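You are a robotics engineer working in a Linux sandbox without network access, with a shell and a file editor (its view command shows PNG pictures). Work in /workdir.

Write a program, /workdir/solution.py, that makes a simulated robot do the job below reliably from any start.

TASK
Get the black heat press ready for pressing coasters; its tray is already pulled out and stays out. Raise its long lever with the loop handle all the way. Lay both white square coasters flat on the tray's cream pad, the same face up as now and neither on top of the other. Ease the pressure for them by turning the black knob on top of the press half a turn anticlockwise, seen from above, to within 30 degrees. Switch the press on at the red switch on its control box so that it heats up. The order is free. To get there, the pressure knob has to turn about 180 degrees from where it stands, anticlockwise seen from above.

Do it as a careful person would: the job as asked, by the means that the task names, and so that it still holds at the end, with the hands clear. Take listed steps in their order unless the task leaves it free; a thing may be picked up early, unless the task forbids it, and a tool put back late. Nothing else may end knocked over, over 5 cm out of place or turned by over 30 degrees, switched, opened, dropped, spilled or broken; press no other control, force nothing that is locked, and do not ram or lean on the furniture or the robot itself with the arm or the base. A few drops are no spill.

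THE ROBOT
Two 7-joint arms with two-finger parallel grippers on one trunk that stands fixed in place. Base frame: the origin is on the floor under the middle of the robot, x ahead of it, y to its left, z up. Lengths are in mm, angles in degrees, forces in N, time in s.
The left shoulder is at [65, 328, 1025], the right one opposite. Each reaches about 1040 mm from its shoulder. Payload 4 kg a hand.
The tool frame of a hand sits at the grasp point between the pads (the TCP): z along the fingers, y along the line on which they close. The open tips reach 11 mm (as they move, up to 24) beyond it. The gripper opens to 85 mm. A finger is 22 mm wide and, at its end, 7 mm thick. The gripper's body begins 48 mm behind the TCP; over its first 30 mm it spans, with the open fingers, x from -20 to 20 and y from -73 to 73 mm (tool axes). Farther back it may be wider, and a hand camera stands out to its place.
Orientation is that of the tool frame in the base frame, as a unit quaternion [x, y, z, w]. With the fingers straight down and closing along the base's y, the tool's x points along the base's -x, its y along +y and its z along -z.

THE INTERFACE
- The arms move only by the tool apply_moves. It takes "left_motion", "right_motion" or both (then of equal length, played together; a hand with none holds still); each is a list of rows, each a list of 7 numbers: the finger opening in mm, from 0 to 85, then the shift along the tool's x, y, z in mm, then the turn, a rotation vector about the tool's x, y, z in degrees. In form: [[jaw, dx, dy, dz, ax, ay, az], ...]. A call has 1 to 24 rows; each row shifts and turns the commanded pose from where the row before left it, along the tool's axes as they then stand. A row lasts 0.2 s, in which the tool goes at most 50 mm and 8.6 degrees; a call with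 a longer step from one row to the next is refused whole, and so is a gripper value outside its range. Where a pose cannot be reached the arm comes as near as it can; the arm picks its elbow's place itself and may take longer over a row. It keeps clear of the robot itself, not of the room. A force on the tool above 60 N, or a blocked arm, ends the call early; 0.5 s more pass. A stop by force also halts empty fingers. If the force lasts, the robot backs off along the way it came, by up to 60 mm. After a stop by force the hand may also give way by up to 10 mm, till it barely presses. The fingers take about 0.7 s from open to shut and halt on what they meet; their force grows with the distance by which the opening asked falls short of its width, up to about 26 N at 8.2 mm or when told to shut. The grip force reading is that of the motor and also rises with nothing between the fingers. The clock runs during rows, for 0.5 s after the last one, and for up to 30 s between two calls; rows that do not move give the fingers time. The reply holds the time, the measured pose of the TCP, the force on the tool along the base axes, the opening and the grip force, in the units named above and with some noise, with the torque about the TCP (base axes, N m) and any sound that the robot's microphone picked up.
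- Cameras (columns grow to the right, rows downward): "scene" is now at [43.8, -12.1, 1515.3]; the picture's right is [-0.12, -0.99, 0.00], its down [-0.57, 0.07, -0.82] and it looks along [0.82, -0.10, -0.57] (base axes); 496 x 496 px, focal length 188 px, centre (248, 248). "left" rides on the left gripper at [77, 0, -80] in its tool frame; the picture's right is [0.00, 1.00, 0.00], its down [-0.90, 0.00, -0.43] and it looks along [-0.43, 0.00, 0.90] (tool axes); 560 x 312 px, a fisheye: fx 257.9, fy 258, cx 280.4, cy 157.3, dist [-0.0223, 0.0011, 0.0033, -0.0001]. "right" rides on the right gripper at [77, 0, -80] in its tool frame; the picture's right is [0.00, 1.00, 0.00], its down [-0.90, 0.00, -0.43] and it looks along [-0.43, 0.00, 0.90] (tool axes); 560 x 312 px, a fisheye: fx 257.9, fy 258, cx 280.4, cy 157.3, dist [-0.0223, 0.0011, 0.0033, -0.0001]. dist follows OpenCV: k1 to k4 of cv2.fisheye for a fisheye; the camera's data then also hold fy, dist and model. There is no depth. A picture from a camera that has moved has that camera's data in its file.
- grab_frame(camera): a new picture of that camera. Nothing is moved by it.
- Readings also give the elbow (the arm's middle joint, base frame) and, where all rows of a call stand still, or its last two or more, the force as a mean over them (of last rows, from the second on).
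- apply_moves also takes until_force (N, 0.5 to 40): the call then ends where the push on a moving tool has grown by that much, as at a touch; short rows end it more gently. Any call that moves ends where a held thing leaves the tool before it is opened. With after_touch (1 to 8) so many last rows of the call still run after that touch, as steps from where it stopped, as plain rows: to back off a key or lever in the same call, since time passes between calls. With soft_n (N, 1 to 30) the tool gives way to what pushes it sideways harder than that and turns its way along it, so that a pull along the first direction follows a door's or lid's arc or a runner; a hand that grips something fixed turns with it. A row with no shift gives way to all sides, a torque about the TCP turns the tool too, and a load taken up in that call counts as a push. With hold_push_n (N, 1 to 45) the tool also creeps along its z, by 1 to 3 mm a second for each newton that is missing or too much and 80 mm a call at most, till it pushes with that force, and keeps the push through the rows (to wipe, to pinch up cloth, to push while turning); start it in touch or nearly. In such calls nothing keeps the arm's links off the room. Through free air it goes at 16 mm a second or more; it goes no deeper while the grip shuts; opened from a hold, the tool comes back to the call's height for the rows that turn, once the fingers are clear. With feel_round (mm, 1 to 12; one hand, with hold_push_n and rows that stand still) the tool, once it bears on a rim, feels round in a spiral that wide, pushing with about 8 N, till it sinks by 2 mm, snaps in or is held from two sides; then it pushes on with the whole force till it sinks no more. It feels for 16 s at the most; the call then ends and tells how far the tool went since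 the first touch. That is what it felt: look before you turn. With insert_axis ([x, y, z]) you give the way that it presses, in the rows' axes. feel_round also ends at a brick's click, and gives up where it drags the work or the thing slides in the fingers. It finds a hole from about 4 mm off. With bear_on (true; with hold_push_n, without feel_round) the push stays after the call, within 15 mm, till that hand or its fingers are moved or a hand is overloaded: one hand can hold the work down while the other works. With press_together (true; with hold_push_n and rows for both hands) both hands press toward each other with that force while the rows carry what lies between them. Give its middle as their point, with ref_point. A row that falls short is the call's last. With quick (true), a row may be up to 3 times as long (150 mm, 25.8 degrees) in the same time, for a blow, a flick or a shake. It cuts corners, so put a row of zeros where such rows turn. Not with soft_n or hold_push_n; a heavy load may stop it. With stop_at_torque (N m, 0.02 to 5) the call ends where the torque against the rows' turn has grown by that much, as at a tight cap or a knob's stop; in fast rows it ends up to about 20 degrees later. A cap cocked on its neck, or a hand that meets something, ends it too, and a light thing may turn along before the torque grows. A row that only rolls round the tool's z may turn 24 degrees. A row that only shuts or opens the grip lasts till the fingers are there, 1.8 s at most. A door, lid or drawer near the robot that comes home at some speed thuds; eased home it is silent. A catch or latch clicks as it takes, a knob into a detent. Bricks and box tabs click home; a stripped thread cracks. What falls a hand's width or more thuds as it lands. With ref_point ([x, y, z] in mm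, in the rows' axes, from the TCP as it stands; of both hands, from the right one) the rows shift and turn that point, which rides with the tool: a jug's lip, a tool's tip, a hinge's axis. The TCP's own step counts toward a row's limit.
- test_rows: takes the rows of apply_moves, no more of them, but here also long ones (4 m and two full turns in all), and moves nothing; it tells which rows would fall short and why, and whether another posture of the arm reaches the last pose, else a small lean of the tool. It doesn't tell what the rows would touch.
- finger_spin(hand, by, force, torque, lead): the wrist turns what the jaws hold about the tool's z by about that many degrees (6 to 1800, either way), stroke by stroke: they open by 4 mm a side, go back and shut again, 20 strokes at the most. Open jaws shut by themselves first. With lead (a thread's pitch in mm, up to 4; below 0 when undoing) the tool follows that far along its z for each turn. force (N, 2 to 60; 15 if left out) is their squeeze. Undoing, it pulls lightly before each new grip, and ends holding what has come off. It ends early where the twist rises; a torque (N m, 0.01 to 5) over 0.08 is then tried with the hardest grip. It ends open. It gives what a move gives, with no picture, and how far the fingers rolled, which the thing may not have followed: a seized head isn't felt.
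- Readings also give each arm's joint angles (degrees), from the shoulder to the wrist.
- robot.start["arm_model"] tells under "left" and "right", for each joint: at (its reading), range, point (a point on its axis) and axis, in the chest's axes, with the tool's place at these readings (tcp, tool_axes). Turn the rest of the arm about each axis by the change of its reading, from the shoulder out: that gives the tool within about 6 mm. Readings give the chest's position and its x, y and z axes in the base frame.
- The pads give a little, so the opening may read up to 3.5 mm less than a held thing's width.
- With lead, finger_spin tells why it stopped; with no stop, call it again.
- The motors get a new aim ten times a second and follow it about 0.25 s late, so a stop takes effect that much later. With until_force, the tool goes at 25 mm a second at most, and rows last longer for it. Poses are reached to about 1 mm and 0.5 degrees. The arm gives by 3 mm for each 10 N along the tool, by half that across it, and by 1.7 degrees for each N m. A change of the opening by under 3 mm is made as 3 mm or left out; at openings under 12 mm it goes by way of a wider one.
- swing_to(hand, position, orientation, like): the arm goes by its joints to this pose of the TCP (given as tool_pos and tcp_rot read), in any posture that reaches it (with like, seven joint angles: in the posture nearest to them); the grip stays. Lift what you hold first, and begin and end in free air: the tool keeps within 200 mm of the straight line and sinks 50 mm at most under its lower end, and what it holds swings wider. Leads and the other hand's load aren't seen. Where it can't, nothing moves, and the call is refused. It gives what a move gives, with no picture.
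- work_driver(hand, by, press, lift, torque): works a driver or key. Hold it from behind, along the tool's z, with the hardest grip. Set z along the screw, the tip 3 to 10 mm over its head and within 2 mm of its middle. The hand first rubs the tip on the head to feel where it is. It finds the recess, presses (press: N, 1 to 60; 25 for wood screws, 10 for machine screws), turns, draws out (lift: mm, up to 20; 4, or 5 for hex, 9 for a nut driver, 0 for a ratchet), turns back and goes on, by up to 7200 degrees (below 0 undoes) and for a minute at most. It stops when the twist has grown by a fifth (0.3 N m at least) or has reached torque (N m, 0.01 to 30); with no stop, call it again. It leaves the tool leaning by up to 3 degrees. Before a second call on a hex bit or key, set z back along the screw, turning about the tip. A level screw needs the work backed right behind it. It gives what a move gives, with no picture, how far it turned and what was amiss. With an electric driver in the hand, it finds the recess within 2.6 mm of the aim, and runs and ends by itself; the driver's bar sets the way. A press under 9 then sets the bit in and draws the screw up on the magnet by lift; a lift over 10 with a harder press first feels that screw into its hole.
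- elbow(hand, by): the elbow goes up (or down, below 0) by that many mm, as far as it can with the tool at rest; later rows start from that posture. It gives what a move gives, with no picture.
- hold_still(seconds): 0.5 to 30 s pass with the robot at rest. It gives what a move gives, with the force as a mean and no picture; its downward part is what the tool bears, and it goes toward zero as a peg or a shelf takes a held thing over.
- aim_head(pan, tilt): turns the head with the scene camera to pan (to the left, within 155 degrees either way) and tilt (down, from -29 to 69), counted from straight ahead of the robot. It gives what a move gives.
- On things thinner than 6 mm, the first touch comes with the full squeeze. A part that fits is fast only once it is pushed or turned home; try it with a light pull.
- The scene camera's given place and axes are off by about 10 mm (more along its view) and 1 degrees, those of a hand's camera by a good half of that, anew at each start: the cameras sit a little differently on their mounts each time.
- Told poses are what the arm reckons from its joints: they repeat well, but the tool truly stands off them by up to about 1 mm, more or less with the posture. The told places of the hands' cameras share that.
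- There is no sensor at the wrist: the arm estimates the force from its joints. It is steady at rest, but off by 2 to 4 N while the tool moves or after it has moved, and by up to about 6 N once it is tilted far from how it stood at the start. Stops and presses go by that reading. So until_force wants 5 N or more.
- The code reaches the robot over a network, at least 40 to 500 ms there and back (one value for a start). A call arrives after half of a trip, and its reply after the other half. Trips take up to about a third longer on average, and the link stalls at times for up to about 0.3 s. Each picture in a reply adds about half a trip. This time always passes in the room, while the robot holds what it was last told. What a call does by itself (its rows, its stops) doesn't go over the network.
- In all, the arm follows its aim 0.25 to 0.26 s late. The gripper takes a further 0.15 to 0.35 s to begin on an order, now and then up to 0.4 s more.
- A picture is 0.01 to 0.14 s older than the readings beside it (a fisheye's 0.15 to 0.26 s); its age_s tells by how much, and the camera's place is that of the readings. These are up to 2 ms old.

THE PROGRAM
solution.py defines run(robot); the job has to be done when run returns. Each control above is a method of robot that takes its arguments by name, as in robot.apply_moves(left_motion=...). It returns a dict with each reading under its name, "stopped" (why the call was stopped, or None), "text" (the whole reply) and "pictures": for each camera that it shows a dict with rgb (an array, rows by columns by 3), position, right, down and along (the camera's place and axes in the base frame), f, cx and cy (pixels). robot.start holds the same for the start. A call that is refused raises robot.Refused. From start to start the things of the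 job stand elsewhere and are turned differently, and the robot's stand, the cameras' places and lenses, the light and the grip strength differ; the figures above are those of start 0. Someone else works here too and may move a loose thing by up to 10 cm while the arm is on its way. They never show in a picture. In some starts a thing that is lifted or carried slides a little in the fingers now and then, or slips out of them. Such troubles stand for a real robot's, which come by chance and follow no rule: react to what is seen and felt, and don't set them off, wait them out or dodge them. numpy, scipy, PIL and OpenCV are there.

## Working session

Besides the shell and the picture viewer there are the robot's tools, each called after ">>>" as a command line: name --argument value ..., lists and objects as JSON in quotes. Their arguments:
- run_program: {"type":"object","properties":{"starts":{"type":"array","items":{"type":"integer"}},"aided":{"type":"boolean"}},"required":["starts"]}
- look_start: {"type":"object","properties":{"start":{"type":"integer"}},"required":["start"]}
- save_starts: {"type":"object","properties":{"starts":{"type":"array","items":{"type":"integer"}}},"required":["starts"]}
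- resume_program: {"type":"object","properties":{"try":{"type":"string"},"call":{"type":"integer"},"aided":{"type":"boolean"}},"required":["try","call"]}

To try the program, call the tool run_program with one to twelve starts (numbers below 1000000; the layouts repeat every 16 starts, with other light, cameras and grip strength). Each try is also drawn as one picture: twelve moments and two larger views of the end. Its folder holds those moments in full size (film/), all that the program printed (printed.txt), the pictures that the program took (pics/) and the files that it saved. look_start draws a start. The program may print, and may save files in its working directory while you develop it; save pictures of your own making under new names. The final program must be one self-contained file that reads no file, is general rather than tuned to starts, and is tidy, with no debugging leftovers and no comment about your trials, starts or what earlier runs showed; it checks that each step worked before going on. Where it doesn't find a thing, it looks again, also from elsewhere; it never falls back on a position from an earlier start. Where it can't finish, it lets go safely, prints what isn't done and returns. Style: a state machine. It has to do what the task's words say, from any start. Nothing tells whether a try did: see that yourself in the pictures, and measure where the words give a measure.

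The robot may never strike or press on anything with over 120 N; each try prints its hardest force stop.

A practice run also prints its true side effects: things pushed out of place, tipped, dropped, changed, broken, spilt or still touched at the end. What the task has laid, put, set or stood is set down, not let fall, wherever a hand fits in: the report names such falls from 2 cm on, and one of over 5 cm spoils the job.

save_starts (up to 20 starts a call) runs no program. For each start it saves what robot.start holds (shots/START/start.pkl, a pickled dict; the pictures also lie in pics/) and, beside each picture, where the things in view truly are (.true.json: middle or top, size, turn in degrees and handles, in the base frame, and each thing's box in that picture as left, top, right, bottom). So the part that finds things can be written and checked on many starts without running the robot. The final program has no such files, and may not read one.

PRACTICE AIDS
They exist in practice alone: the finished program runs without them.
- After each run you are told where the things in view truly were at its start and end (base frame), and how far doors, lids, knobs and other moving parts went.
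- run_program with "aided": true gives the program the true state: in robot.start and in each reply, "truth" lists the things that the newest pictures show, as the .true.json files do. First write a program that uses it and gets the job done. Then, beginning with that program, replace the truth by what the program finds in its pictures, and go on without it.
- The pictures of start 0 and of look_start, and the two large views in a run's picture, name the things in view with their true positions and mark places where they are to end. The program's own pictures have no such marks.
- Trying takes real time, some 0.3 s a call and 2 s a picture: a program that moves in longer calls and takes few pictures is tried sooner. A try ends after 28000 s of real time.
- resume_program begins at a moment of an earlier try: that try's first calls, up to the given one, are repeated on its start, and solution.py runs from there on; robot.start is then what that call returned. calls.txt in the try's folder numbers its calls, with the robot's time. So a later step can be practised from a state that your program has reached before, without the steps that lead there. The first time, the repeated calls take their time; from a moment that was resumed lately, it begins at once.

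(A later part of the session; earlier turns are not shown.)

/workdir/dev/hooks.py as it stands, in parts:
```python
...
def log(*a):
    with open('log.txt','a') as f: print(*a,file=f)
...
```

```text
truly, parts that move: heat press lever turns from 0 (shut) to 75 (open) degrees: -0 at the start, -0 to 75 on the way, 74.9 at the end; pressure knob turns from -270 (shut) to 270 (open) degrees: -0 at the start, -181.9 to 0.4 on the way, -181.4 at the end; red power switch turns from 0 (shut) to 22 (open) degrees: -0 at the start, -0 to 22 on the way, 22 at the end; heat press tray slides from 0 (shut) to 310 (open) mm: 310 at the start, 310 to 310 on the way, 310 at the end; heat press start key slides from 0 (shut) to 2 (open) mm: -0 at the start, -0 to -0 on the way, -0 at the end; heat press plus key slides from 0 (shut) to 2 (open) mm: -0 at the start, -0 to -0 on the way, -0 at the end; toggle link turns from -3 (shut) to 140 (open) degrees: -0 at the start, -0 to 132.8 on the way, 132.7 at the end; heat press swing arm turns from 0 (shut) to 46 (open) degrees: -0 at the start, -0 to -0 on the way, -0 at the end
The press is ready.

start 103: the program ran to its end; ended at 327 s after 174 calls; force stops 0; side effects: coaster tipped; coaster on the floor; coaster was dropped, not set down; blank coaster was let fall 83 cm into its place; picture: runs/019_start103/film.png
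truly, at the start (base frame, mm): heat press lever middle [669.0, 134.0, 1115.0], turned to -0.0 degrees (shut 0.0, open 75.0); blank coaster middle [474.0, 113.0, 722.0], turned -45.0 degrees; heat press pad top [514.0, -243.0, 812.0], turned -45.0 degrees; blank coaster middle [596.0, 73.0, 722.0], turned 43.0 degrees; pressure knob middle [934.0, -135.0, 1145.0], turned to -0.0 degrees (shut -270.0, open 270.0); red power switch middle [803.0, -257.0, 937.0], turned to -0.0 degrees (shut 0.0, open 22.0); pearl vinyl roll middle [509.0, 436.0, 1018.0], turned -45.0 degrees; opal vinyl roll middle [547.0, 400.0, 1021.0], turned -45.0 degrees; roll end cap middle [378.0, 304.0, 908.0], turned -45.0 degrees; pale vinyl roll middle [505.0, 433.0, 965.0], turned -45.0 degrees; roll end cap middle [416.0, 269.0, 909.0], turned -45.0 degrees; roll end cap middle [520.0, 176.0, 1027.0], turned -45.0 degrees; bronze vinyl roll middle [542.0, 396.0, 965.0], turned -45.0 degrees; satin black vinyl roll middle [598.0, 337.0, 1027.0], turned -45.0 degrees; roll end cap middle [511.0, 171.0, 973.0], turned -45.0 degrees; roll end cap middle [471.0, 209.0, 917.0], turned -45.0 degrees
truly, at the end (base frame, mm): heat press lever middle [762.0, 40.0, 1259.0], turned to 74.9 degrees (shut 0.0, open 75.0); blank coaster middle [596.0, -246.0, 814.0], turned -21.0 degrees; heat press pad top [514.0, -243.0, 812.0], turned -45.0 degrees; blank coaster middle [419.0, -70.0, 2.0], turned -58.0 degrees; pressure knob middle [934.0, -135.0, 1145.0], turned to -180.8 degrees (shut -270.0, open 270.0); red power switch middle [804.0, -256.0, 938.0], turned to 22.0 degrees (shut 0.0, open 22.0); pearl vinyl roll middle [509.0, 436.0, 1018.0], turned -45.0 degrees; opal vinyl roll middle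 [547.0, 400.0, 1021.0], turned -45.0 degrees; roll end cap middle [378.0, 304.0, 908.0], turned -45.0 degrees; pale vinyl roll middle [505.0, 433.0, 965.0], turned -45.0 degrees; roll end cap middle [416.0, 269.0, 909.0], turned -45.0 degrees; roll end cap middle [520.0, 176.0, 1027.0], turned -45.0 degrees; bronze vinyl roll middle [542.0, 396.0, 965.0], turned -45.0 degrees; satin black vinyl roll middle [598.0, 337.0, 1027.0], turned -45.0 degrees; roll end cap middle [511.0, 171.0, 973.0], turned -45.0 degrees; roll end cap middle [471.0, 209.0, 917.0], turned -45.0 degrees
truly, parts that move: heat press lever turns from 0 (shut) to 75 (open) degrees: -0 at the start, -0 to 75 on the way, 74.9 at the end; pressure knob turns from -270 (shut) to 270 (open) degrees: -0 at the start, -181.1 to 0.8 on the way, -180.8 at the end; red power switch turns from 0 (shut) to 22 (open) degrees: -0 at the start, -0 to 22 on the way, 22 at the end; heat press tray slides from 0 (shut) to 310 (open) mm: 310 at the start, 310 to 310 on the way, 310 at the end; heat press start key slides from 0 (shut) to 2 (open) mm: -0 at the start, -0 to -0 on the way, -0 at the end; toggle link turns from -3 (shut) to 140 (open) degrees: -0 at the start, -0 to 132.8 on the way, 132.7 at the end; heat press swing arm turns from 0 (shut) to 46 (open) degrees: -0 at the start, -0 to -0 on the way, -0 at the end; lifting collar slides from -4 (shut) to 4 (open) mm: 0 at the start, -2 to 0 on the way, -2 at the end
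TROUBLE at call 143 COASTERS A pose is out of reach.
TROUBLE at call 147 COASTERS A pose is out of reach.
TROUBLE at call 151 COASTERS A pose is out of reach.
TROUBLE at call 155 COASTERS A pose is out of reach.
Not done: lay both coasters on the pad. A pose is out of reach.

start 104: the program crashed; ended at 296 s after 169 calls; force stops 0; side effects: none; picture: runs/019_start104/film.png
truly, at the start (base frame, mm): heat press lever middle [704.0, 98.0, 1115.0], turned to -0.0 degrees (shut 0.0, open 75.0); blank coaster middle [496.0, 91.0, 722.0], turned 139.0 degrees; heat press pad top [549.0, -278.0, 812.0], turned -45.0 degrees; blank coaster middle [580.0, 0.0, 722.0], turned -45.0 degrees; pressure knob middle [969.0, -170.0, 1145.0], turned to -0.0 degrees (shut -270.0, open 270.0); pearl vinyl roll middle [545.0, 401.0, 1018.0], turned -45.0 degrees; roll end cap middle [413.0, 269.0, 908.0], turned -45.0 degrees; opal vinyl roll middle [582.0, 365.0, 1021.0], turned -45.0 degrees; pale vinyl roll middle [541.0, 398.0, 965.0], turned -45.0 degrees; roll end cap middle [451.0, 233.0, 909.0], turned -45.0 degrees; bronze vinyl roll middle [577.0, 361.0, 965.0], turned -45.0 degrees; glitter gold vinyl roll middle [529.0, 385.0, 908.0], turned -45.0 degrees; satin black vinyl roll middle [634.0, 302.0, 1027.0], turned -45.0 degrees; roll end cap middle [555.0, 140.0, 1027.0], turned -45.0 degrees; glitter purple vinyl roll middle [567.0, 350.0, 909.0], turned -45.0 degrees; roll end cap middle [507.0, 174.0, 917.0], turned -45.0 degrees
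truly, at the end (base frame, mm): heat press lever middle [797.0, 4.0, 1259.0], turned to 75.0 degrees (shut 0.0, open 75.0); blank coaster middle [633.0, -275.0, 814.0], turned 158.0 degrees; heat press pad top [549.0, -278.0, 812.0], turned -45.0 degrees; blank coaster middle [486.0, 31.0, 722.0], turned -43.0 degrees; pressure knob middle [969.0, -170.0, 1145.0], turned to -174.8 degrees (shut -270.0, open 270.0); roll end cap middle [553.0, 134.0, 911.0], turned -45.0 degrees; roll end cap middle [546.0, 136.0, 973.0], turned -45.0 degrees; roll end cap middle [509.0, 168.0, 857.0], turned -45.0 degrees; roll end cap middle [507.0, 174.0, 917.0], turned -45.0 degrees; roll end cap middle [555.0, 140.0, 1027.0], turned -45.0 degrees; pearl vinyl roll middle [545.0, 401.0, 1018.0], turned -45.0 degrees; roll end cap middle [451.0, 233.0, 909.0], turned -45.0 degrees; roll end cap middle [413.0, 269.0, 908.0], turned -45.0 degrees; opal vinyl roll middle [582.0, 365.0, 1021.0], turned -45.0 degrees; pale vinyl roll middle [541.0, 398.0, 965.0], turned -45.0 degrees; bronze vinyl roll middle [577.0, 361.0, 965.0], turned -45.0 degrees
truly, parts that move: heat press lever turns from 0 (shut) to 75 (open) degrees: -0 at the start, -0 to 75 on the way, 75 at the end; pressure knob turns from -270 (shut) to 270 (open) degrees: -0 at the start, -175 to 0.4 on the way, -174.8 at the end; red power switch turns from 0 (shut) to 22 (open) degrees: -0 at the start, -0 to -0 on the way, -0 at the end; heat press tray slides from 0 (shut) to 310 (open) mm: 310 at the start, 310 to 310 on the way, 310 at the end; heat press start key slides from 0 (shut) to 2 (open) mm: -0 at the start, -0 to -0 on the way, -0 at the end; heat press plus key slides from 0 (shut) to 2 (open) mm: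 -0 at the start, -0 to -0 on the way, -0 at the end; toggle link turns from -3 (shut) to 140 (open) degrees: -0 at the start, -0 to 132.8 on the way, 132.7 at the end; heat press swing arm turns from 0 (shut) to 46 (open) degrees: -0 at the start, -0 to -0 on the way, -0 at the end
not there at call 93
not there at call 109
not there at call 115
not there at call 121
not there at call 161
not there at call 167
solution.py:1012: RuntimeWarning: invalid value encountered in arcsin
  log(_N[0],who[:1],n[:5],len(k.get('right_motion',[])),'t',l['time_s'],F.from_base(l['right_tool_pos']),'yp',round(heading(R[:,2])),round(np.degrees(np.arcsin(-R[2,2]))),'F',np.array(l['right_wrist_force'])@F.axes,'T',round(float(np.linalg.norm(l['right_torque'])),2),'g',l['right_finger_gap'],'q',[round(x) for x in l['right_joint angles']],*extra)
Traceback (most recent call last):
  File "solution.py", line 1034, in run
    def run(robot): _run(_Spy(robot))
                    ~~~~^^^^^^^^^^^^^
  File "solution.py", line 987, in run
    state = getattr(job, state.name.lower())()
  File "solution.py", line 859, in find_coaster
    hand.go(*pose, jaw=OPEN)
    ~~~~~~~^^^^^^^^^^^^^^^^^
  File "solution.py", line 488, in go
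    self.follow([(position, axes)], step, jaw)
    ~~~~~~~~~~~^^^^^^^^^^^^^^^^^^^^^^^^^^^^^^^
  File "solution.py", line 481, in follow
    if self.play(self.rows(poses, step) + self.still(1)):
       ~~~~~~~~~^^^^^^^^^^^^^^^^^^^^^^^^^^^^^^^^^^^^^^^^
  File "solution.py", line 473, in play
    self.reply = self.robot.apply_moves(right_motion=rows[first:first + 24], **options)
                 ~~~~~~~~~~~~~~~~~~~~~~^^^^^^^^^^^^^^^^^^^^^^^^^^^^^^^^^^^^^^^^^^^^^^^^
  File "solution.py", line 1012, in g
    log(_N[0],who[:1],n[:5],len(k.get('right_motion',[])),'t',l['time_s'],F.from_base(l['right_tool_pos']),'yp',round(heading(R[:,2])),round(np.degrees(np.arcsin(-R[2,2]))),'F',np.array(l['right_wrist_force'])@F.axes,'T',round(float(np.linalg.norm(l['right_torque'])),2),'g',l['right_finger_gap'],'q',[round(x) for x in l['right_joint angles']],*extra)
                                                                                                                                       ~~~~~^^^^^^^^^^^^^^^^^^^^^^^^^^^^^^^^
ValueError: cannot convert float NaN to integer

start 105: the program ran to its end; ended at 283 s after 157 calls; force stops 0; side effects: none; picture: runs/019_start105/film.png
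truly, at the start (base frame, mm): heat press lever middle [704.0, 98.0, 1115.0], turned to -0.0 degrees (shut 0.0, open 75.0); blank coaster middle [513.0, 99.0, 722.0], turned -144.0 degrees; heat press pad top [549.0, -279.0, 812.0], turned -45.0 degrees; blank coaster middle [580.0, 0.0, 722.0], turned -45.0 degrees; pressure knob middle [969.0, -170.0, 1145.0], turned to -0.0 degrees (shut -270.0, open 270.0); red power switch middle [839.0, -292.0, 937.0], turned to -0.0 degrees (shut 0.0, open 22.0); pearl vinyl roll middle [545.0, 401.0, 1018.0], turned -45.0 degrees; roll end cap middle [413.0, 269.0, 908.0], turned -45.0 degrees; opal vinyl roll middle [582.0, 365.0, 1021.0], turned -45.0 degrees; pale vinyl roll middle [541.0, 398.0, 965.0], turned -45.0 degrees; roll end cap middle [451.0, 233.0, 909.0], turned -45.0 degrees; bronze vinyl roll middle [577.0, 361.0, 965.0], turned -45.0 degrees; glitter gold vinyl roll middle [529.0, 385.0, 908.0], turned -45.0 degrees; satin black vinyl roll middle [634.0, 302.0, 1027.0], turned -45.0 degrees; roll end cap middle [555.0, 140.0, 1027.0], turned -45.0 degrees; glitter purple vinyl roll middle [567.0, 350.0, 909.0], turned -45.0 degrees
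truly, at the end (base frame, mm): heat press lever middle [797.0, 4.0, 1259.0], turned to 75.0 degrees (shut 0.0, open 75.0); blank coaster middle [635.0, -275.0, 814.0], turned -120.0 degrees; heat press pad top [549.0, -278.0, 812.0], turned -45.0 degrees; blank coaster middle [530.0, -201.0, 814.0], turned -22.0 degrees; pressure knob middle [969.0, -170.0, 1145.0], turned to -181.0 degrees (shut -270.0, open 270.0); red power switch middle [839.0, -291.0, 938.0], turned to 22.0 degrees (shut 0.0, open 22.0); pearl vinyl roll middle [545.0, 401.0, 1018.0], turned -45.0 degrees; roll end cap middle [413.0, 269.0, 908.0], turned -45.0 degrees; opal vinyl roll middle [582.0, 365.0, 1021.0], turned -45.0 degrees; pale vinyl roll middle [541.0, 398.0, 965.0], turned -45.0 degrees; roll end cap middle [451.0, 233.0, 909.0], turned -45.0 degrees; bronze vinyl roll middle [577.0, 361.0, 965.0], turned -45.0 degrees; glitter gold vinyl roll middle [529.0, 385.0, 908.0], turned -45.0 degrees; satin black vinyl roll middle [634.0, 302.0, 1027.0], turned -45.0 degrees; roll end cap middle [555.0, 140.0, 1027.0], turned -45.0 degrees; glitter purple vinyl roll middle [567.0, 350.0, 909.0], turned -45.0 degrees
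truly, parts that move: heat press lever turns from 0 (shut) to 75 (open) degrees: -0 at the start, -0 to 75 on the way, 75 at the end; pressure knob turns from -270 (shut) to 270 (open) degrees: -0 at the start, -181.4 to 0.4 on the way, -181 at the end; red power switch turns from 0 (shut) to 22 (open) degrees: -0 at the start, -0 to 22 on the way, 22 at the end; heat press tray slides from 0 (shut) to 310 (open) mm: 310 at the start, 310 to 310 on the way, 310 at the end; heat press start key slides from 0 (shut) to 2 (open) mm: -0 at the start, -0 to -0 on the way, -0 at the end; heat press plus key slides from 0 (shut) to 2 (open) mm: -0 at the start, -0 to -0 on the way, -0 at the end; toggle link turns from -3 (shut) to 140 (open) degrees: -0 at the start, -0 to 132.8 on the way, 132.7 at the end; heat press swing arm turns from 0 (shut) to 46 (open) degrees: -0 at the start, -0 to -0 on the way, -0 at the end
The press is ready.

start 106: the program ran to its end; ended at 577 s after 322 calls; force stops 0; side effects: none; picture: runs/019_start106/film.png
truly, at the start (base frame, mm): heat press lever middle [704.0, 98.0, 1115.0], turned to -0.0 degrees (shut 0.0, open 75.0); blank coaster middle [518.0, 110.0, 722.0], turned -141.0 degrees; heat press pad top [549.0, -279.0, 812.0], turned -45.0 degrees; blank coaster middle [580.0, 0.0, 722.0], turned -45.0 degrees; pressure knob middle [969.0, -170.0, 1145.0], turned to -0.0 degrees (shut -270.0, open 270.0); red power switch middle [839.0, -292.0, 937.0], turned to -0.0 degrees (shut 0.0, open 22.0); pearl vinyl roll middle [545.0, 401.0, 1018.0], turned -45.0 degrees; roll end cap middle [413.0, 269.0, 908.0], turned -45.0 degrees; opal vinyl roll middle [582.0, 365.0, 1021.0], turned -45.0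 degrees; pale vinyl roll middle [541.0, 398.0, 965.0], turned -45.0 degrees; roll end cap middle [451.0, 233.0, 909.0], turned -45.0 degrees; bronze vinyl roll middle [577.0, 361.0, 965.0], turned -45.0 degrees; glitter gold vinyl roll middle [529.0, 385.0, 908.0], turned -45.0 degrees; satin black vinyl roll middle [634.0, 302.0, 1027.0], turned -45.0 degrees; roll end cap middle [555.0, 140.0, 1027.0], turned -45.0 degrees; glitter purple vinyl roll middle [567.0, 350.0, 909.0], turned -45.0 degrees
truly, at the end (base frame, mm): heat press lever middle [797.0, 4.0, 1259.0], turned to 74.9 degrees (shut 0.0, open 75.0); blank coaster middle [630.0, -288.0, 814.0], turned -110.0 degrees; heat press pad top [549.0, -279.0, 812.0], turned -45.0 degrees; blank coaster middle [528.0, -201.0, 814.0], turned -22.0 degrees; pressure knob middle [969.0, -170.0, 1145.0], turned to -177.4 degrees (shut -270.0, open 270.0); red power switch middle [839.0, -292.0, 938.0], turned to 22.0 degrees (shut 0.0, open 22.0); pearl vinyl roll middle [545.0, 401.0, 1018.0], turned -45.0 degrees; roll end cap middle [413.0, 269.0, 908.0], turned -45.0 degrees; opal vinyl roll middle [582.0, 365.0, 1021.0], turned -45.0 degrees; pale vinyl roll middle [541.0, 398.0, 965.0], turned -45.0 degrees; roll end cap middle [451.0, 233.0, 909.0], turned -45.0 degrees; bronze vinyl roll middle [577.0, 361.0, 965.0], turned -45.0 degrees; glitter gold vinyl roll middle [529.0, 385.0, 908.0], turned -45.0 degrees; satin black vinyl roll middle [634.0, 302.0, 1027.0], turned -45.0 degrees; roll end cap middle [555.0, 140.0, 1027.0], turned -45.0 degrees; glitter purple vinyl roll middle [567.0, 350.0, 909.0], turned -45.0 degrees
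truly, parts that move: heat press lever turns from 0 (shut) to 75 (open) degrees: -0 at the start, -0 to 75 on the way, 74.9 at the end; pressure knob turns from -270 (shut) to 270 (open) degrees: -0 at the start, -177.8 to 0.8 on the way, -177.4 at the end; red power switch turns from 0 (shut) to 22 (open) degrees: -0 at the start, -0 to 22 on the way, 22 at the end; heat press tray slides from 0 (shut) to 310 (open) mm: 310 at the start, 310 to 310 on the way, 310 at the end; heat press start key slides from 0 (shut) to 2 (open) mm: -0 at the start, -0 to -0 on the way, -0 at the end; heat press plus key slides from 0 (shut) to 2 (open) mm: -0 at the start, -0 to -0 on the way, -0 at the end; toggle link turns from -3 (shut) to 140 (open) degrees: -0 at the start, -0 to 132.8 on the way, 132.7 at the end; heat press swing arm turns from 0 (shut) to 46 (open) degrees: -0 at the start, -0 to -0 on the way, -0 at the end
not there at call 90
not there at call 96
not there at call 102
not there at call 108
not there at call 114
not there at call 120
not there at call 126
not there at call 132
not there at call 138
not there at call 144
TROUBLE at call 147 COASTERS A coaster does not come to where it is wanted.
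not there at call 159
not there at call 165
not there at call 171
not there at call 177
not there at call 217
not there at call 233
not there at call 239
not there at call 245
TROUBLE at call 248 COASTERS A coaster does not come to where it is wanted.
not there at call 259
not there at call 265
not there at call 271
The press is ready.

start 107: the program ran to its end; ended at 351 s after 173 calls; force stops 0; side effects: none; picture: runs/019_start107/film.png
truly, at the start (base frame, mm): heat press lever middle [704.0, 98.0, 1115.0], turned to -0.0 degrees (shut 0.0, open 75.0); blank coaster middle [509.0, 78.0, 722.0], turned -45.0 degrees; heat press pad top [549.0, -279.0, 812.0], turned -45.0 degrees; blank coaster middle [617.0, 33.0, 722.0], turned -45.0 degrees; pressure knob middle [969.0, -170.0, 1145.0], turned to -0.0 degrees (shut -270.0, open 270.0); red power switch middle [839.0, -292.0, 937.0], turned to -0.0 degrees (shut 0.0, open 22.0); pearl vinyl roll middle [545.0, 401.0, 1018.0], turned -45.0 degrees; roll end cap middle [413.0, 269.0, 908.0], turned -45.0 degrees; opal vinyl roll middle [582.0, 365.0, 1021.0], turned -45.0 degrees; pale vinyl roll middle [541.0, 398.0, 965.0], turned -45.0 degrees; roll end cap middle [451.0, 233.0, 909.0], turned -45.0 degrees; bronze vinyl roll middle [577.0, 361.0, 965.0], turned -45.0 degrees; glitter gold vinyl roll middle [529.0, 385.0, 908.0], turned -45.0 degrees; satin black vinyl roll middle [634.0, 302.0, 1027.0], turned -45.0 degrees; roll end cap middle [555.0, 140.0, 1027.0], turned -45.0 degrees; glitter purple vinyl roll middle [567.0, 350.0, 909.0], turned -45.0 degrees
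truly, at the end (base frame, mm): heat press lever middle [797.0, 4.0, 1259.0], turned to 74.9 degrees (shut 0.0, open 75.0); blank coaster middle [630.0, -281.0, 814.0], turned -21.0 degrees; heat press pad top [549.0, -279.0, 812.0], turned -45.0 degrees; blank coaster middle [529.0, -200.0, 814.0], turned -21.0 degrees; pressure knob middle [969.0, -170.0, 1145.0], turned to -180.3 degrees (shut -270.0, open 270.0); red power switch middle [839.0, -291.0, 938.0], turned to 22.0 degrees (shut 0.0, open 22.0); pearl vinyl roll middle [545.0, 401.0, 1018.0], turned -45.0 degrees; roll end cap middle [413.0, 269.0, 908.0], turned -45.0 degrees; opal vinyl roll middle [582.0, 365.0, 1021.0], turned -45.0 degrees; pale vinyl roll middle [541.0, 398.0, 965.0], turned -45.0 degrees; roll end cap middle [451.0, 233.0, 909.0], turned -45.0 degrees; bronze vinyl roll middle [577.0, 361.0, 965.0], turned -45.0 degrees; glitter gold vinyl roll middle [529.0, 385.0, 908.0], turned -45.0 degrees; satin black vinyl roll middle [634.0, 302.0, 1027.0], turned -45.0 degrees; roll end cap middle [555.0, 140.0, 1027.0], turned -45.0 degrees; glitter purple vinyl roll middle [567.0, 350.0, 909.0], turned -45.0 degrees
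truly, parts that move: heat press lever turns from 0 (shut) to 75 (open) degrees: -0 at the start, -0 to 75 on the way, 74.9 at the end; pressure knob turns from -270 (shut) to 270 (open) degrees: -0 at the start, -180.7 to 0.8 on the way, -180.3 at the end; red power switch turns from 0 (shut) to 22 (open) degrees: -0 at the start, -0 to 22 on the way, 22 at the end; heat press tray slides from 0 (shut) to 310 (open) mm: 310 at the start, 310 to 310 on the way, 310 at the end; heat press start key slides from 0 (shut) to 2 (open) mm: -0 at the start, -0 to -0 on the way, -0 at the end; heat press plus key slides from 0 (shut) to 2 (open) mm: -0 at the start, -0 to -0 on the way, -0 at the end; toggle link turns from -3 (shut) to 140 (open) degrees: -0 at the start, -0 to 132.8 on the way, 132.7 at the end; heat press swing arm turns from 0 (shut) to 46 (open) degrees: -0 at the start, -0 to -0 on the way, -0 at the end
not there at call 89
The press is ready.

start 108: the program ran to its end; ended at 333 s after 170 calls; force stops 0; side effects: none; picture: runs/019_start108/film.png
truly, at the start (base frame, mm): heat press lever middle [704.0, 98.0, 1115.0], turned to -0.0 degrees (shut 0.0, open 75.0); blank coaster middle [523.0, 107.0, 722.0], turned 50.0 degrees; heat press pad top [549.0, -278.0, 812.0], turned -45.0 degrees; blank coaster middle [633.0, 46.0, 722.0], turned 39.0 degrees; pressure knob middle [969.0, -170.0, 1145.0], turned to -0.0 degrees (shut -270.0, open 270.0); red power switch middle [839.0, -292.0, 937.0], turned to -0.0 degrees (shut 0.0, open 22.0); pearl vinyl roll middle [545.0, 401.0, 1018.0], turned -45.0 degrees; roll end cap middle [413.0, 269.0, 908.0], turned -45.0 degrees; opal vinyl roll middle [582.0, 365.0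, 1021.0], turned -45.0 degrees; pale vinyl roll middle [541.0, 398.0, 965.0], turned -45.0 degrees; roll end cap middle [451.0, 233.0, 909.0], turned -45.0 degrees; bronze vinyl roll middle [577.0, 361.0, 965.0], turned -45.0 degrees; glitter gold vinyl roll middle [529.0, 385.0, 908.0], turned -45.0 degrees; satin black vinyl roll middle [634.0, 302.0, 1027.0], turned -45.0 degrees; roll end cap middle [555.0, 140.0, 1027.0], turned -45.0 degrees; glitter purple vinyl roll middle [567.0, 350.0, 909.0], turned -45.0 degrees
truly, at the end (base frame, mm): heat press lever middle [797.0, 4.0, 1259.0], turned to 74.9 degrees (shut 0.0, open 75.0); blank coaster middle [634.0, -276.0, 814.0], turned 70.0 degrees; heat press pad top [549.0, -278.0, 812.0], turned -45.0 degrees; blank coaster middle [532.0, -195.0, 814.0], turned 67.0 degrees; pressure knob middle [969.0, -170.0, 1145.0], turned to -179.9 degrees (shut -270.0, open 270.0); red power switch middle [839.0, -291.0, 938.0], turned to 22.0 degrees (shut 0.0, open 22.0); pearl vinyl roll middle [545.0, 401.0, 1018.0], turned -45.0 degrees; roll end cap middle [413.0, 269.0, 908.0], turned -45.0 degrees; opal vinyl roll middle [582.0, 365.0, 1021.0], turned -45.0 degrees; pale vinyl roll middle [541.0, 398.0, 965.0], turned -45.0 degrees; roll end cap middle [451.0, 233.0, 909.0], turned -45.0 degrees; bronze vinyl roll middle [577.0, 361.0, 965.0], turned -45.0 degrees; glitter gold vinyl roll middle [529.0, 385.0, 908.0], turned -45.0 degrees; satin black vinyl roll middle [634.0, 302.0, 1027.0], turned -45.0 degrees; roll end cap middle [555.0, 140.0, 1027.0], turned -45.0 degrees; glitter purple vinyl roll middle [567.0, 350.0, 909.0], turned -45.0 degrees
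truly, parts that move: heat press lever turns from 0 (shut) to 75 (open) degrees: -0 at the start, -0 to 75 on the way, 74.9 at the end; pressure knob turns from -270 (shut) to 270 (open) degrees: -0 at the start, -180.2 to 0.4 on the way, -179.9 at the end; red power switch turns from 0 (shut) to 22 (open) degrees: -0 at the start, -0 to 22 on the way, 22 at the end; heat press tray slides from 0 (shut) to 310 (open) mm: 310 at the start, 310 to 310 on the way, 310 at the end; heat press start key slides from 0 (shut) to 2 (open) mm: -0 at the start, -0 to -0 on the way, -0 at the end; heat press plus key slides from 0 (shut) to 2 (open) mm: -0 at the start, -0 to -0 on the way, -0 at the end; toggle link turns from -3 (shut) to 140 (open) degrees: -0 at the start, -0 to 132.8 on the way, 132.7 at the end; heat press swing arm turns from 0 (shut) to 46 (open) degrees: -0 at the start, -0 to -0 on the way, -0 at the end
The press is ready.

start 109: the program ran to its end; ended at 325 s after 162 calls; force stops 0; side effects: none; picture: runs/019_start109/film.png
truly, at the start (base frame, mm): heat press lever middle [704.0, 98.0, 1115.0], turned to -0.0 degrees (shut 0.0, open 75.0); blank coaster middle [488.0, 78.0, 722.0], turned 56.0 degrees; heat press pad top [549.0, -278.0, 812.0], turned -45.0 degrees; blank coaster middle [580.0, 0.0, 722.0], turned -45.0 degrees; pressure knob middle [969.0, -170.0, 1145.0], turned to -0.0 degrees (shut -270.0, open 270.0); pearl vinyl roll middle [545.0, 401.0, 1018.0], turned -45.0 degrees; roll end cap middle [413.0, 269.0, 908.0], turned -45.0 degrees; opal vinyl roll middle [582.0, 365.0, 1021.0], turned -45.0 degrees; pale vinyl roll middle [541.0, 398.0, 965.0], turned -45.0 degrees; roll end cap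 middle [451.0, 233.0, 909.0], turned -45.0 degrees; bronze vinyl roll middle [577.0, 361.0, 965.0], turned -45.0 degrees; glitter gold vinyl roll middle [529.0, 385.0, 908.0], turned -45.0 degrees; satin black vinyl roll middle [634.0, 302.0, 1027.0], turned -45.0 degrees; roll end cap middle [555.0, 140.0, 1027.0], turned -45.0 degrees; glitter purple vinyl roll middle [567.0, 350.0, 909.0], turned -45.0 degrees; roll end cap middle [507.0, 174.0, 917.0], turned -45.0 degrees
truly, at the end (base frame, mm): heat press lever middle [797.0, 4.0, 1259.0], turned to 74.9 degrees (shut 0.0, open 75.0); blank coaster middle [630.0, -274.0, 814.0], turned 72.0 degrees; heat press pad top [549.0, -278.0, 812.0], turned -45.0 degrees; blank coaster middle [531.0, -202.0, 814.0], turned -22.0 degrees; pressure knob middle [969.0, -170.0, 1145.0], turned to -180.6 degrees (shut -270.0, open 270.0); red power switch middle [839.0, -291.0, 938.0], turned to 22.0 degrees (shut 0.0, open 22.0); pearl vinyl roll middle [545.0, 401.0, 1018.0], turned -45.0 degrees; roll end cap middle [413.0, 269.0, 908.0], turned -45.0 degrees; opal vinyl roll middle [582.0, 365.0, 1021.0], turned -45.0 degrees; pale vinyl roll middle [541.0, 398.0, 965.0], turned -45.0 degrees; roll end cap middle [451.0, 233.0, 909.0], turned -45.0 degrees; bronze vinyl roll middle [577.0, 361.0, 965.0], turned -45.0 degrees; glitter gold vinyl roll middle [529.0, 385.0, 908.0], turned -45.0 degrees; satin black vinyl roll middle [634.0, 302.0, 1027.0], turned -45.0 degrees; roll end cap middle [555.0, 140.0, 1027.0], turned -45.0 degrees; glitter purple vinyl roll middle [567.0, 350.0, 909.0], turned -45.0 degrees
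truly, parts that move: heat press lever turns from 0 (shut) to 75 (open) degrees: -0 at the start, -0 to 75 on the way, 74.9 at the end; pressure knob turns from -270 (shut) to 270 (open) degrees: -0 at the start, -181 to 0.4 on the way, -180.6 at the end; red power switch turns from 0 (shut) to 22 (open) degrees: -0 at the start, -0 to 22 on the way, 22 at the end; heat press tray slides from 0 (shut) to 310 (open) mm: 310 at the start, 310 to 310 on the way, 310 at the end; heat press start key slides from 0 (shut) to 2 (open) mm: -0 at the start, -0 to -0 on the way, -0 at the end; heat press plus key slides from 0 (shut) to 2 (open) mm: -0 at the start, -0 to -0 on the way, -0 at the end; toggle link turns from -3 (shut) to 140 (open) degrees: -0 at the start, -0 to 132.8 on the way, 132.7 at the end; heat press swing arm turns from 0 (shut) to 46 (open) degrees: -0 at the start, -0 to -0 on the way, -0 at the end
The press is ready.

start 110: the program ran to its end; ended at 324 s after 178 calls; force stops 0; side effects: coaster tipped; coaster on the floor; picture: runs/019_start110/film.png
truly, at the start (base frame, mm): heat press lever middle [669.0, 134.0, 1115.0], turned to -0.0 degrees (shut 0.0, open 75.0); blank coaster middle [499.0, 151.0, 722.0], turned 140.0 degrees; heat press pad top [514.0, -243.0, 812.0], turned -45.0 degrees; blank coaster middle [544.0, 35.0, 722.0], turned -45.0 degrees; pressure knob middle [934.0, -135.0, 1145.0], turned to -0.0 degrees (shut -270.0, open 270.0); red power switch middle [803.0, -257.0, 937.0], turned to -0.0 degrees (shut 0.0, open 22.0); pearl vinyl roll middle [509.0, 436.0, 1018.0], turned -45.0 degrees; opal vinyl roll middle [547.0, 400.0, 1021.0], turned -45.0 degrees; roll end cap middle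 [378.0, 304.0, 908.0], turned -45.0 degrees; pale vinyl roll middle [505.0, 433.0, 965.0], turned -45.0 degrees; roll end cap middle [416.0, 269.0, 909.0], turned -45.0 degrees; roll end cap middle [520.0, 176.0, 1027.0], turned -45.0 degrees; bronze vinyl roll middle [542.0, 396.0, 965.0], turned -45.0 degrees; satin black vinyl roll middle [598.0, 337.0, 1027.0], turned -45.0 degrees; roll end cap middle [511.0, 171.0, 973.0], turned -45.0 degrees; roll end cap middle [471.0, 209.0, 917.0], turned -45.0 degrees
truly, at the end (base frame, mm): heat press lever middle [762.0, 40.0, 1259.0], turned to 74.9 degrees (shut 0.0, open 75.0); blank coaster middle [597.0, -239.0, 814.0], turned 159.0 degrees; heat press pad top [514.0, -243.0, 812.0], turned -45.0 degrees; blank coaster middle [394.0, -78.0, 2.0], turned -58.0 degrees; pressure knob middle [934.0, -135.0, 1145.0], turned to -179.8 degrees (shut -270.0, open 270.0); red power switch middle [804.0, -256.0, 938.0], turned to 22.0 degrees (shut 0.0, open 22.0); pearl vinyl roll middle [509.0, 436.0, 1018.0], turned -45.0 degrees; opal vinyl roll middle [547.0, 400.0, 1021.0], turned -45.0 degrees; roll end cap middle [378.0, 304.0, 908.0], turned -45.0 degrees; pale vinyl roll middle [505.0, 433.0, 965.0], turned -45.0 degrees; roll end cap middle [416.0, 269.0, 909.0], turned -45.0 degrees; roll end cap middle [520.0, 176.0, 1027.0], turned -45.0 degrees; bronze vinyl roll middle [542.0, 396.0, 965.0], turned -45.0 degrees; satin black vinyl roll middle [598.0, 337.0, 1027.0], turned -45.0 degrees; roll end cap middle [511.0, 171.0, 973.0], turned -45.0 degrees; roll end cap middle [471.0, 209.0, 917.0], turned -45.0 degrees
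truly, parts that move: heat press lever turns from 0 (shut) to 75 (open) degrees: -0 at the start, -0 to 75 on the way, 74.9 at the end; pressure knob turns from -270 (shut) to 270 (open) degrees: -0 at the start, -180.1 to 0.5 on the way, -179.8 at the end; red power switch turns from 0 (shut) to 22 (open) degrees: -0 at the start, -0 to 22 on the way, 22 at the end; heat press tray slides from 0 (shut) to 310 (open) mm: 310 at the start, 310 to 310 on the way, 310 at the end; heat press start key slides from 0 (shut) to 2 (open) mm: -0 at the start, -0 to -0 on the way, -0 at the end; toggle link turns from -3 (shut) to 140 (open) degrees: -0 at the start, -0 to 132.8 on the way, 132.7 at the end; heat press swing arm turns from 0 (shut) to 46 (open) degrees: -0 at the start, -0 to -0 on the way, -0 at the end; lifting collar slides from -4 (shut) to 4 (open) mm: 0 at the start, -2 to 0 on the way, -2 at the end
TROUBLE at call 147 COASTERS A pose is out of reach.
TROUBLE at call 151 COASTERS A pose is out of reach.
TROUBLE at call 155 COASTERS A pose is out of reach.
TROUBLE at call 159 COASTERS A pose is out of reach.
Not done: lay both coasters on the pad. A pose is out of reach.

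start 111: the program ran to its end; ended at 319 s after 157 calls; force stops 0; side effects: none; picture: runs/019_start111/film.png
truly, at the start (base frame, mm): heat press lever middle [704.0, 98.0, 1115.0], turned to -0.0 degrees (shut 0.0, open 75.0); blank coaster middle [509.0, 78.0, 722.0], turned -45.0 degrees; heat press pad top [549.0, -278.0, 812.0], turned -45.0 degrees; blank coaster middle [577.0, -17.0, 722.0], turned 44.0 degrees; pressure knob middle [969.0, -170.0, 1145.0], turned to -0.0 degrees (shut -270.0, open 270.0); red power switch middle [839.0, -292.0, 937.0], turned to -0.0 degrees (shut 0.0, open 22.0); pearl vinyl roll middle [545.0, 401.0, 1018.0], turned -45.0 degrees; roll end cap middle [413.0, 269.0, 908.0], turned -45.0 degrees; opal vinyl roll middle [582.0, 365.0, 1021.0], turned -45.0 degrees; pale vinyl roll middle [541.0, 398.0, 965.0], turned -45.0 degrees; roll end cap middle [451.0, 233.0, 909.0], turned -45.0 degrees; bronze vinyl roll middle [577.0, 361.0, 965.0], turned -45.0 degrees; glitter gold vinyl roll middle [529.0, 385.0, 908.0], turned -45.0 degrees; satin black vinyl roll middle [634.0, 302.0, 1027.0], turned -45.0 degrees; roll end cap middle [555.0, 140.0, 1027.0], turned -45.0 degrees; glitter purple vinyl roll middle [567.0, 350.0, 909.0], turned -45.0 degrees
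truly, at the end (base frame, mm): heat press lever middle [797.0, 4.0, 1259.0], turned to 74.9 degrees (shut 0.0, open 75.0); blank coaster middle [632.0, -282.0, 814.0], turned -22.0 degrees; heat press pad top [549.0, -278.0, 812.0], turned -45.0 degrees; blank coaster middle [532.0, -198.0, 814.0], turned 69.0 degrees; pressure knob middle [969.0, -170.0, 1145.0], turned to -179.7 degrees (shut -270.0, open 270.0); red power switch middle [839.0, -291.0, 938.0], turned to 22.0 degrees (shut 0.0, open 22.0); pearl vinyl roll middle [545.0, 401.0, 1018.0], turned -45.0 degrees; roll end cap middle [413.0, 269.0, 908.0], turned -45.0 degrees; opal vinyl roll middle [582.0, 365.0, 1021.0], turned -45.0 degrees; pale vinyl roll middle [541.0, 398.0, 965.0], turned -45.0 degrees; roll end cap middle [451.0, 233.0, 909.0], turned -45.0 degrees; bronze vinyl roll middle [577.0, 361.0, 965.0], turned -45.0 degrees; glitter gold vinyl roll middle [529.0, 385.0, 908.0], turned -45.0 degrees; satin black vinyl roll middle [634.0, 302.0, 1027.0], turned -45.0 degrees; roll end cap middle [555.0, 140.0, 1027.0], turned -45.0 degrees; glitter purple vinyl roll middle [567.0, 350.0, 909.0], turned -45.0 degrees
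truly, parts that move: heat press lever turns from 0 (shut) to 75 (open) degrees: -0 at the start, -0 to 75 on the way, 74.9 at the end; pressure knob turns from -270 (shut) to 270 (open) degrees: -0 at the start, -180.1 to 0.4 on the way, -179.7 at the end; red power switch turns from 0 (shut) to 22 (open) degrees: -0 at the start, -0 to 22 on the way, 22 at the end; heat press tray slides from 0 (shut) to 310 (open) mm: 310 at the start, 310 to 310 on the way, 310 at the end; heat press start key slides from 0 (shut) to 2 (open) mm: -0 at the start, -0 to -0 on the way, -0 at the end; heat press plus key slides from 0 (shut) to 2 (open) mm: -0 at the start, -0 to -0 on the way, -0 at the end; toggle link turns from -3 (shut) to 140 (open) degrees: -0 at the start, -0 to 132.8 on the way, 132.7 at the end; heat press swing arm turns from 0 (shut) to 46 (open) degrees: -0 at the start, -0 to -0 on the way, -0 at the end
The press is ready.
```

```bash
cd /workdir; sed -i 's/np.arcsin(-R\[2,2\])/np.arcsin(np.clip(-R[2,2],-1,1))/' dev/hooks.py; cat > dev/L.sh <<'E'
#!/bin/bash
# L.sh run from to
awk -v a=$2 -v b=$3 '{ if ($1 ~ /^[0-9]+$/) n=$1+0; if (n>=a && n<=b) print }' /workdir/runs/$1/log.txt | sed "s/apply //; s/{.camera.: .right.}//; s/\['//; s/'\]//; s/ t [0-9.]* / /; s/ T [0-9.]* / /; s/(right hand)//; s/, /,/g; s/  */ /g" | cut -c1-${4:-170}
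E
chmod +x dev/L.sh; dev/L.sh 019_start100 92 107; echo ...; dev/L.sh 019_start100 196 214; echo ...; dev/L.sh 019_start100 244 260
```

```text
92 drag:892 3 [182.2 291.2 -61.9] yp -15 61 F [0.5 0.5 6.1] g 0.0 q [66,49,26,112,58,-10,6]
93 drag:893 4 [171.2 292.3 -61.8] yp -15 61 F [3.1 0.9 6.4] g 0.0 q [68,50,30,114,56,-13,8]
94 drag:894 5 [169.5 291.9 -50.1] yp -15 62 F [0.1 0.2 0.1] g 0.0 q [64,46,24,114,61,-8,7]
95 drag:895 3 [169. 291.9 9.1] yp -16 62 F [1.3 0.2 0.3] g 0.0 q [50,37,2,112,61,9,13]
96 find_coaster:859 5 [164.9 244.8 84.2] yp 65 90 F [-0.2 -0.4 -1.5] g 85.2 q [18,46,-39,76,29,68,70]
97 find_coaster:860 PIC 
 cand [170.5 291.5] 21.0 3.3 True
 cand [217. 174.5] 0.0 3.09 True
98 pick_coaster:914 7 [127.5 307.5 -1.9] yp -29 46 F [1.5 0.2 2.3] g 45.2 q [55,42,-11,127,119,43,-48]
99 pick_coaster:915 4 [ 86.7 307.9 -63.8] yp -23 28 F [0.5 0.2 2.4] g 45.2 q [64,71,-8,138,137,88,-94]
100 still_there:873 PIC 
 cand [178. 285.5] 21.0 2.03 True
NOT THERE
101 pick_coaster:917 4 [126.7 308.5 -2.7] yp -30 46 F [ 0.6 -0.3 0.9] g 45.2 q [55,43,-12,127,118,45,-48]
102 find_coaster:859 7 [164.9 244.5 85.3] yp 96 90 F [-0.4 0.8 -1.2] g 85.2 q [18,46,-39,76,28,68,71]
103 find_coaster:860 PIC 
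 cand [170.5 291.5] 21.0 3.29 True
 cand [217. 174.5] 0.0 3.05 True
104 pick_coaster:914 7 [127. 307. -3.8] yp -30 46 F [ 0.6 -0.2 2.4] g 45.2 q [55,43,-11,127,119,44,-49]
105 pick_coaster:915 4 [ 86.5 307.4 -62.4] yp -23 28 F [2. 1.1 2.6] g 45.2 q [64,71,-8,138,137,89,-94]
106 still_there:873 PIC 
 cand [178. 285.5] 21.0 1.99 True
NOT THERE
107 pick_coaster:917 4 [127.2 308.4 -3.1] yp -30 46 F [-0.6 1.1 0.5] g 45.2 q [55,43,-12,127,118,44,-48]
...
196 check_pad:828 swing 0 [ 30.7 44.8 300.2] yp 1 80 F [ 0.6 -0.6 -0.6] g 85.2 q [-31,36,-78,72,34,88,95]
197 check_pad:829 PIC 
 cand [ 67. -53.5] 42.0 3.0 True
 cand [161.5 -97. ] 0.0 1.71 True
 cand [-78.5 98. ] 0.0 1.66 True
 tint [0.16,0.01,0.0]
198 find_coaster:857 7 [129. 200.6 218.8] yp -5 60 F [0.6 0. 0. ] g 85.2 q [-19,27,-70,103,42,42,62]
199 find_coaster:859 5 [164.5 244.4 85.1] yp -160 90 F [1.1 0.5 0. ] g 85.2 q [12,52,-55,75,42,74,62]
200 find_coaster:860 PIC 
 cand [215.5 174.5] 0.0 3.06 True
201 drag:886 5 [194.2 208.6 7.7] yp -15 62 F [-0.4 2. 1.3] g 0.0 q [12,46,-38,106,84,29,11]
202 drag:887 5 [214.2 210. -50. ] yp -15 62 F [0.9 1.8 2.2] g 0.0 q [16,54,-33,103,95,27,1]
203 drag:888 14 [214.2 210. -67.9] yp -15 62 F [0.8 1.5 2.7] g 0.0 q [17,56,-32,103,102,27,-6] stopped in row 13 : the force on the tool changed by as much as was asked; 
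204 still_there:873 PIC 
NOT THERE
205 drag:894 5 [214.7 210.3 -52.6] yp -15 62 F [ 1.3 1.2 -0.4] g 0.0 q [17,54,-33,103,95,26,1]
206 drag:895 3 [214.5 210.3 7.2] yp -16 62 F [0.5 1.1 0.2] g 0.0 q [14,48,-37,102,80,29,14]
207 find_coaster:859 5 [164.8 244.7 84.7] yp 110 90 F [-0.3 -0.5 -0.7] g 85.2 q [11,53,-57,75,44,74,61]
208 find_coaster:860 PIC 
 cand [292. 144.5] 1.5 1.72 True
209 drag:886 5 [230.4 180.1 8.7] yp -16 62 F [0.6 0.9 0.8] g 0.0 q [12,49,-36,98,75,28,24]
210 drag:887 5 [237.3 176.8 -34.9] yp -20 59 F [-39.5 1.4 28.2] g 0.0 q [20,51,-24,100,91,22,6]
211 drag:887 3 [241.6 175.9 -35.7] yp -20 59 F [-0.4 0.4 2.3] g 8.0 q [21,51,-23,99,92,21,4] stops so far: 1,the hardest at 74 N stopped in row 2 : the force on the tool 
TROUBLE Task.COASTERS The hand was stopped on its way: stopped in row 2 : the force on the tool passed its limit at 74 N (the readings are from after the stop); the comma
212 withdraw:663 6 [216. 185.5 5.3] yp -19 60 F [ 0.9 1.4 -0.3] g 0.0 q [18,45,-28,103,81,23,15] stops so far: 1,the hardest at 74 N
213 withdraw:669 13 [130.3 186.4 219.4] yp -5 60 F [-0. 1.3 -0.7] g 0.0 q [-20,27,-70,102,40,42,65] stops so far: 1,the hardest at 74 N
214 check_pad:827 1 [130. 186.2 219.5] yp -5 60 F [ 0.1 1.4 -0.6] g 84.8 q [-21,27,-70,102,40,42,65] stops so far: 1,the hardest at 74 N
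...
244 push_rocker:979 16 [ 168.9 -204.8 137. ] yp -12 15 F [1.5 1.8 3. ] g 0.0 q [-50,81,-76,90,153,5,17] a touch in row 15; it went on from row 16 heard: click stops so fa
245 push_rocker:980 3 [ 95.2 -207.3 133.1] yp -12 15 F [2.4 0.4 2. ] g 0.0 q [-60,82,-77,97,153,3,20] stops so far: 3,the hardest at 78 N
246 switch_on:961 6 [ 80.7 -79.5 217.9] yp -35 30 F [1.8 1.5 3.4] g 84.8 q [-49,56,-90,120,124,54,-18] stops so far: 3,the hardest at 78 N
247 switch_on:958 PIC 
 display_is_lit -> True
248 raise_lever:740 9 [130.5 198.7 221.5] yp -5 60 F [ 1. 0.3 -0.2] g 84.8 q [-22,46,-95,102,68,63,43] stops so far: 3,the hardest at 78 N
249 raise_lever:740 2 [129.9 199.3 220.6] yp -5 60 F [ 1.3 -0.1 -0.1] g 84.8 q [-22,46,-95,102,68,63,43] stops so far: 3,the hardest at 78 N
250 raise_lever:741 swing 0 [227.1 33.4 491.4] yp 0 0 F [ 1.5 -0.1 1.7] g 85.2 q [-40,28,-62,96,69,-24,-31] stops so far: 3,the hardest at 78 N
251 read_lever:730 2 [227.1 33.3 491.3] yp 0 0 F [ 1.5 -0.2 1.7] g 85.2 q [-39,28,-62,96,69,-24,-31] stops so far: 3,the hardest at 78 N
252 read_lever:731 PIC 
 lever_angle -> None
253 read_lever:730 17 [227.8 150.7 427.5] yp 0 0 F [ 1.1 -0.9 2.3] g 84.8 q [-15,17,-40,115,32,-39,33] stops so far: 3,the hardest at 78 N
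254 read_lever:731 PIC 
 lever_angle -> None
255 read_lever:730 17 [226.1 34.6 490.6] yp 0 0 F [0.3 0.3 2.9] g 84.8 q [-38,27,-60,97,66,-26,-28] stops so far: 3,the hardest at 78 N
256 read_lever:731 PIC 
 lever_angle -> None
257 read_lever:730 24 [226.3 190.8 365.6] yp 0 0 F [ 1.3 -0.7 2.9] g 84.8 q [-1,21,-31,124,21,-51,66] stops so far: 3,the hardest at 78 N
258 read_lever:730 8 [226. 205.3 307. ] yp 0 0 F [2.2 0.2 2.2] g 84.8 q [8,29,-24,129,17,-63,88] stops so far: 3,the hardest at 78 N
259 read_lever:731 PIC 
 lever_angle -> None
TROUBLE Task.LEVER The lever's loop is not in sight.
260 withdraw:663 5 [175.3 205.4 307.5] yp 0 0 F [1.6 0.1 2.5] g 85.2 q [4,25,-24,137,20,-68,87] stops so far: 3,the hardest at 78 N
```

```bash
cd /workdir; dev/L.sh 019_start103 136 160 260 | grep -v "^14[5-9]\|^15[0-3]"; grep -h -B1 "NOT THERE" runs/019_start10[467]/log.txt | grep -v "NOT\|--" | cut -c1-70 | sort | uniq -c
```

```text
136 pick_coaster:920 7 [128. 281. -84.] yp -21 17 F [-0.6 -2.9 0. ] g 45.2 q [67,81,-7,127,135,98,-99]
137 pick_coaster:921 6 [130.7 282. -68.3] yp -21 17 F [-0.1 -3.3 -0.5] g 45.2 q [67,78,-7,129,135,97,-98]
138 pick_coaster:922 1 [132.6 282.1 -63.9] yp -21 16 F [-0.3 -4. 6.4] g 5.2 q [67,79,-7,128,135,98,-99]
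139 pick_coaster:926 4 [132.8 282.1 -55.2] yp -21 20 F [ 1.2 -2.3 2. ] g 5.2 q [66,74,-7,131,136,92,-94]
140 lay_coaster:936 10 [109.7 230.8 79.1] yp -26 39 F [-0.3 -3.3 -0.4] g 4.8 q [56,30,-6,135,125,43,-54]
141 lay_coaster:938 9 [ 72.1 169.2 80.8] yp -17 39 F [ 0.4 -3.7 0.1] g 4.8 q [0,42,-57,145,138,62,-32] right hand out of reach,approached as far as the arm can: row 4 (row 4: joint 4 at its end (1 is at the shoulder); short by 22.0 mm and 3.0 degrees)
142 lay_coaster:938 6 [ 71.1 165.6 80.3] yp -16 39 F [-0.8 -3.5 0.7] g 4.8 q [-7,52,-70,145,133,71,-21] right hand out of reach,approached as far as the arm can: row 1 (row 1: joint 4 at its end (1 is at the shoulder); short by 20.0 mm and 3.0 degrees)
143 lay_coaster:938 6 [ 69.7 161.6 80.8] yp -16 40 F [-0.3 -3. 0.1] g 4.8 q [-12,67,-86,145,128,85,-6] right hand out of reach,approached as far as the arm can: row 1 (row 1: joint 4 at its end (1 is at the shoulder); short by 17.0 mm and 2.0 degrees)
TROUBLE Task.COASTERS A pose is out of reach.
144 lay_coaster:936 10 [108.7 231.1 80.2] yp -26 39 F [-0.6 -1.8 0.5] g 4.8 q [14,63,-78,135,119,96,-24]
TROUBLE Task.COASTERS A pose is out of reach.
TROUBLE Task.COASTERS A pose is out of reach.
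154 lay_coaster:938 6 [ 71.1 164.6 82. ] yp -16 39 F [-0.2 -3.5 -0.3] g 4.8 q [-11,67,-87,145,128,87,-6] right hand out of reach,approached as far as the arm can: row 1 (row 1: joint 4 at its end (1 is at the shoulder); short by 19.0 mm and 3.0 degrees)
155 lay_coaster:938 6 [ 70. 161. 81.9] yp -15 39 F [ 0.7 -3.6 0.2] g 4.8 q [-12,67,-86,145,129,85,-6] right hand out of reach,approached as far as the arm can: row 1 (row 1: joint 4 at its end (1 is at the shoulder); short by 19.0 mm and 2.0 degrees)
TROUBLE Task.COASTERS A pose is out of reach.
156 let_go:655 24 [ 72. 160.5 67.6] yp -16 40 F [-0.3 -3.3 2. ] g 4.8 q [-11,72,-86,145,131,89,-4] right hand out of reach,approached as far as the arm can: row 6 (row 6: joint 4 at its end (1 is at the shoulder); short by 4.0 mm and 0.0 degrees)
157 let_go:655 24 [ 72.6 161.2 66.7] yp -15 39 F [-0.1 -1.7 2.6] g 4.8 q [-11,72,-86,146,132,89,-4] stopped in row 3 : the force on the tool changed by as much as was asked; the commanded pose now lies on the row's line,as far along as the tool got
158 let_go:656 1 [ 72.3 160.9 66.8] yp -15 40 F [ 0.2 -2.7 1.3] g 30.0 q [-11,72,-86,145,131,88,-4]
159 withdraw:663 5 [ 70.9 160.7 69.2] yp -15 40 F [ 0. -2.7 0.8] g 30.0 q [-12,71,-86,145,130,88,-4] right hand out of reach,approached as far as the arm can: row 1 (row 1: joint 4 at its end (1 is at the shoulder); short by 7.0 mm and 0.0 degrees)
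160 withdraw:669 9 [ 71.9 161. 220.1] yp -5 60 F [-0.2 -2.5 0. ] g 30.0 q [-25,56,-113,111,75,79,33] heard: thud
      1    cand [167.5 269. ] 1.5 3.13 True
      1    cand [167.5 269. ] 1.5 3.18 True
      1    cand [167.5 296. ] 4.5 2.8 True
      1    cand [169. 293.] 6.0 3.11 True
      1    cand [169. 293.] 6.0 3.12 True
      1    cand [172.  294.5] 4.5 3.17 True
      1    cand [175.  261.5] 1.5 2.4 True
      1    cand [175.  261.5] 1.5 2.44 True
      1    cand [175.  261.5] 1.5 2.51 True
      1    cand [175.  261.5] 1.5 2.54 True
      1    cand [175.  261.5] 1.5 2.55 True
      1    cand [175.  261.5] 1.5 2.66 True
      1    cand [176.5 284. ] -6.0 2.25 True
      1    cand [176.5 284. ] -6.0 2.47 True
      1    cand [176.5 284. ] -6.0 2.48 True
      1    cand [176.5 284. ] -6.0 2.49 True
      1    cand [176.5 284. ] -6.0 2.5 True
      2    cand [176.5 284. ] -6.0 2.52 True
      1    cand [176.5 284. ] -6.0 2.53 True
      1    cand [176.5 284. ] -6.0 2.54 True
      1    cand [176.5 284. ] -6.0 2.55 True
      2    cand [176.5 284. ] -6.0 2.56 True
      1    cand [176.5 284. ] -6.0 2.58 True
      1    cand [176.5 284. ] -6.0 2.61 True
      1    cand [178.  276.5] 0.0 2.55 True
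      1    cand [179.5 260. ] 1.5 2.43 True
```

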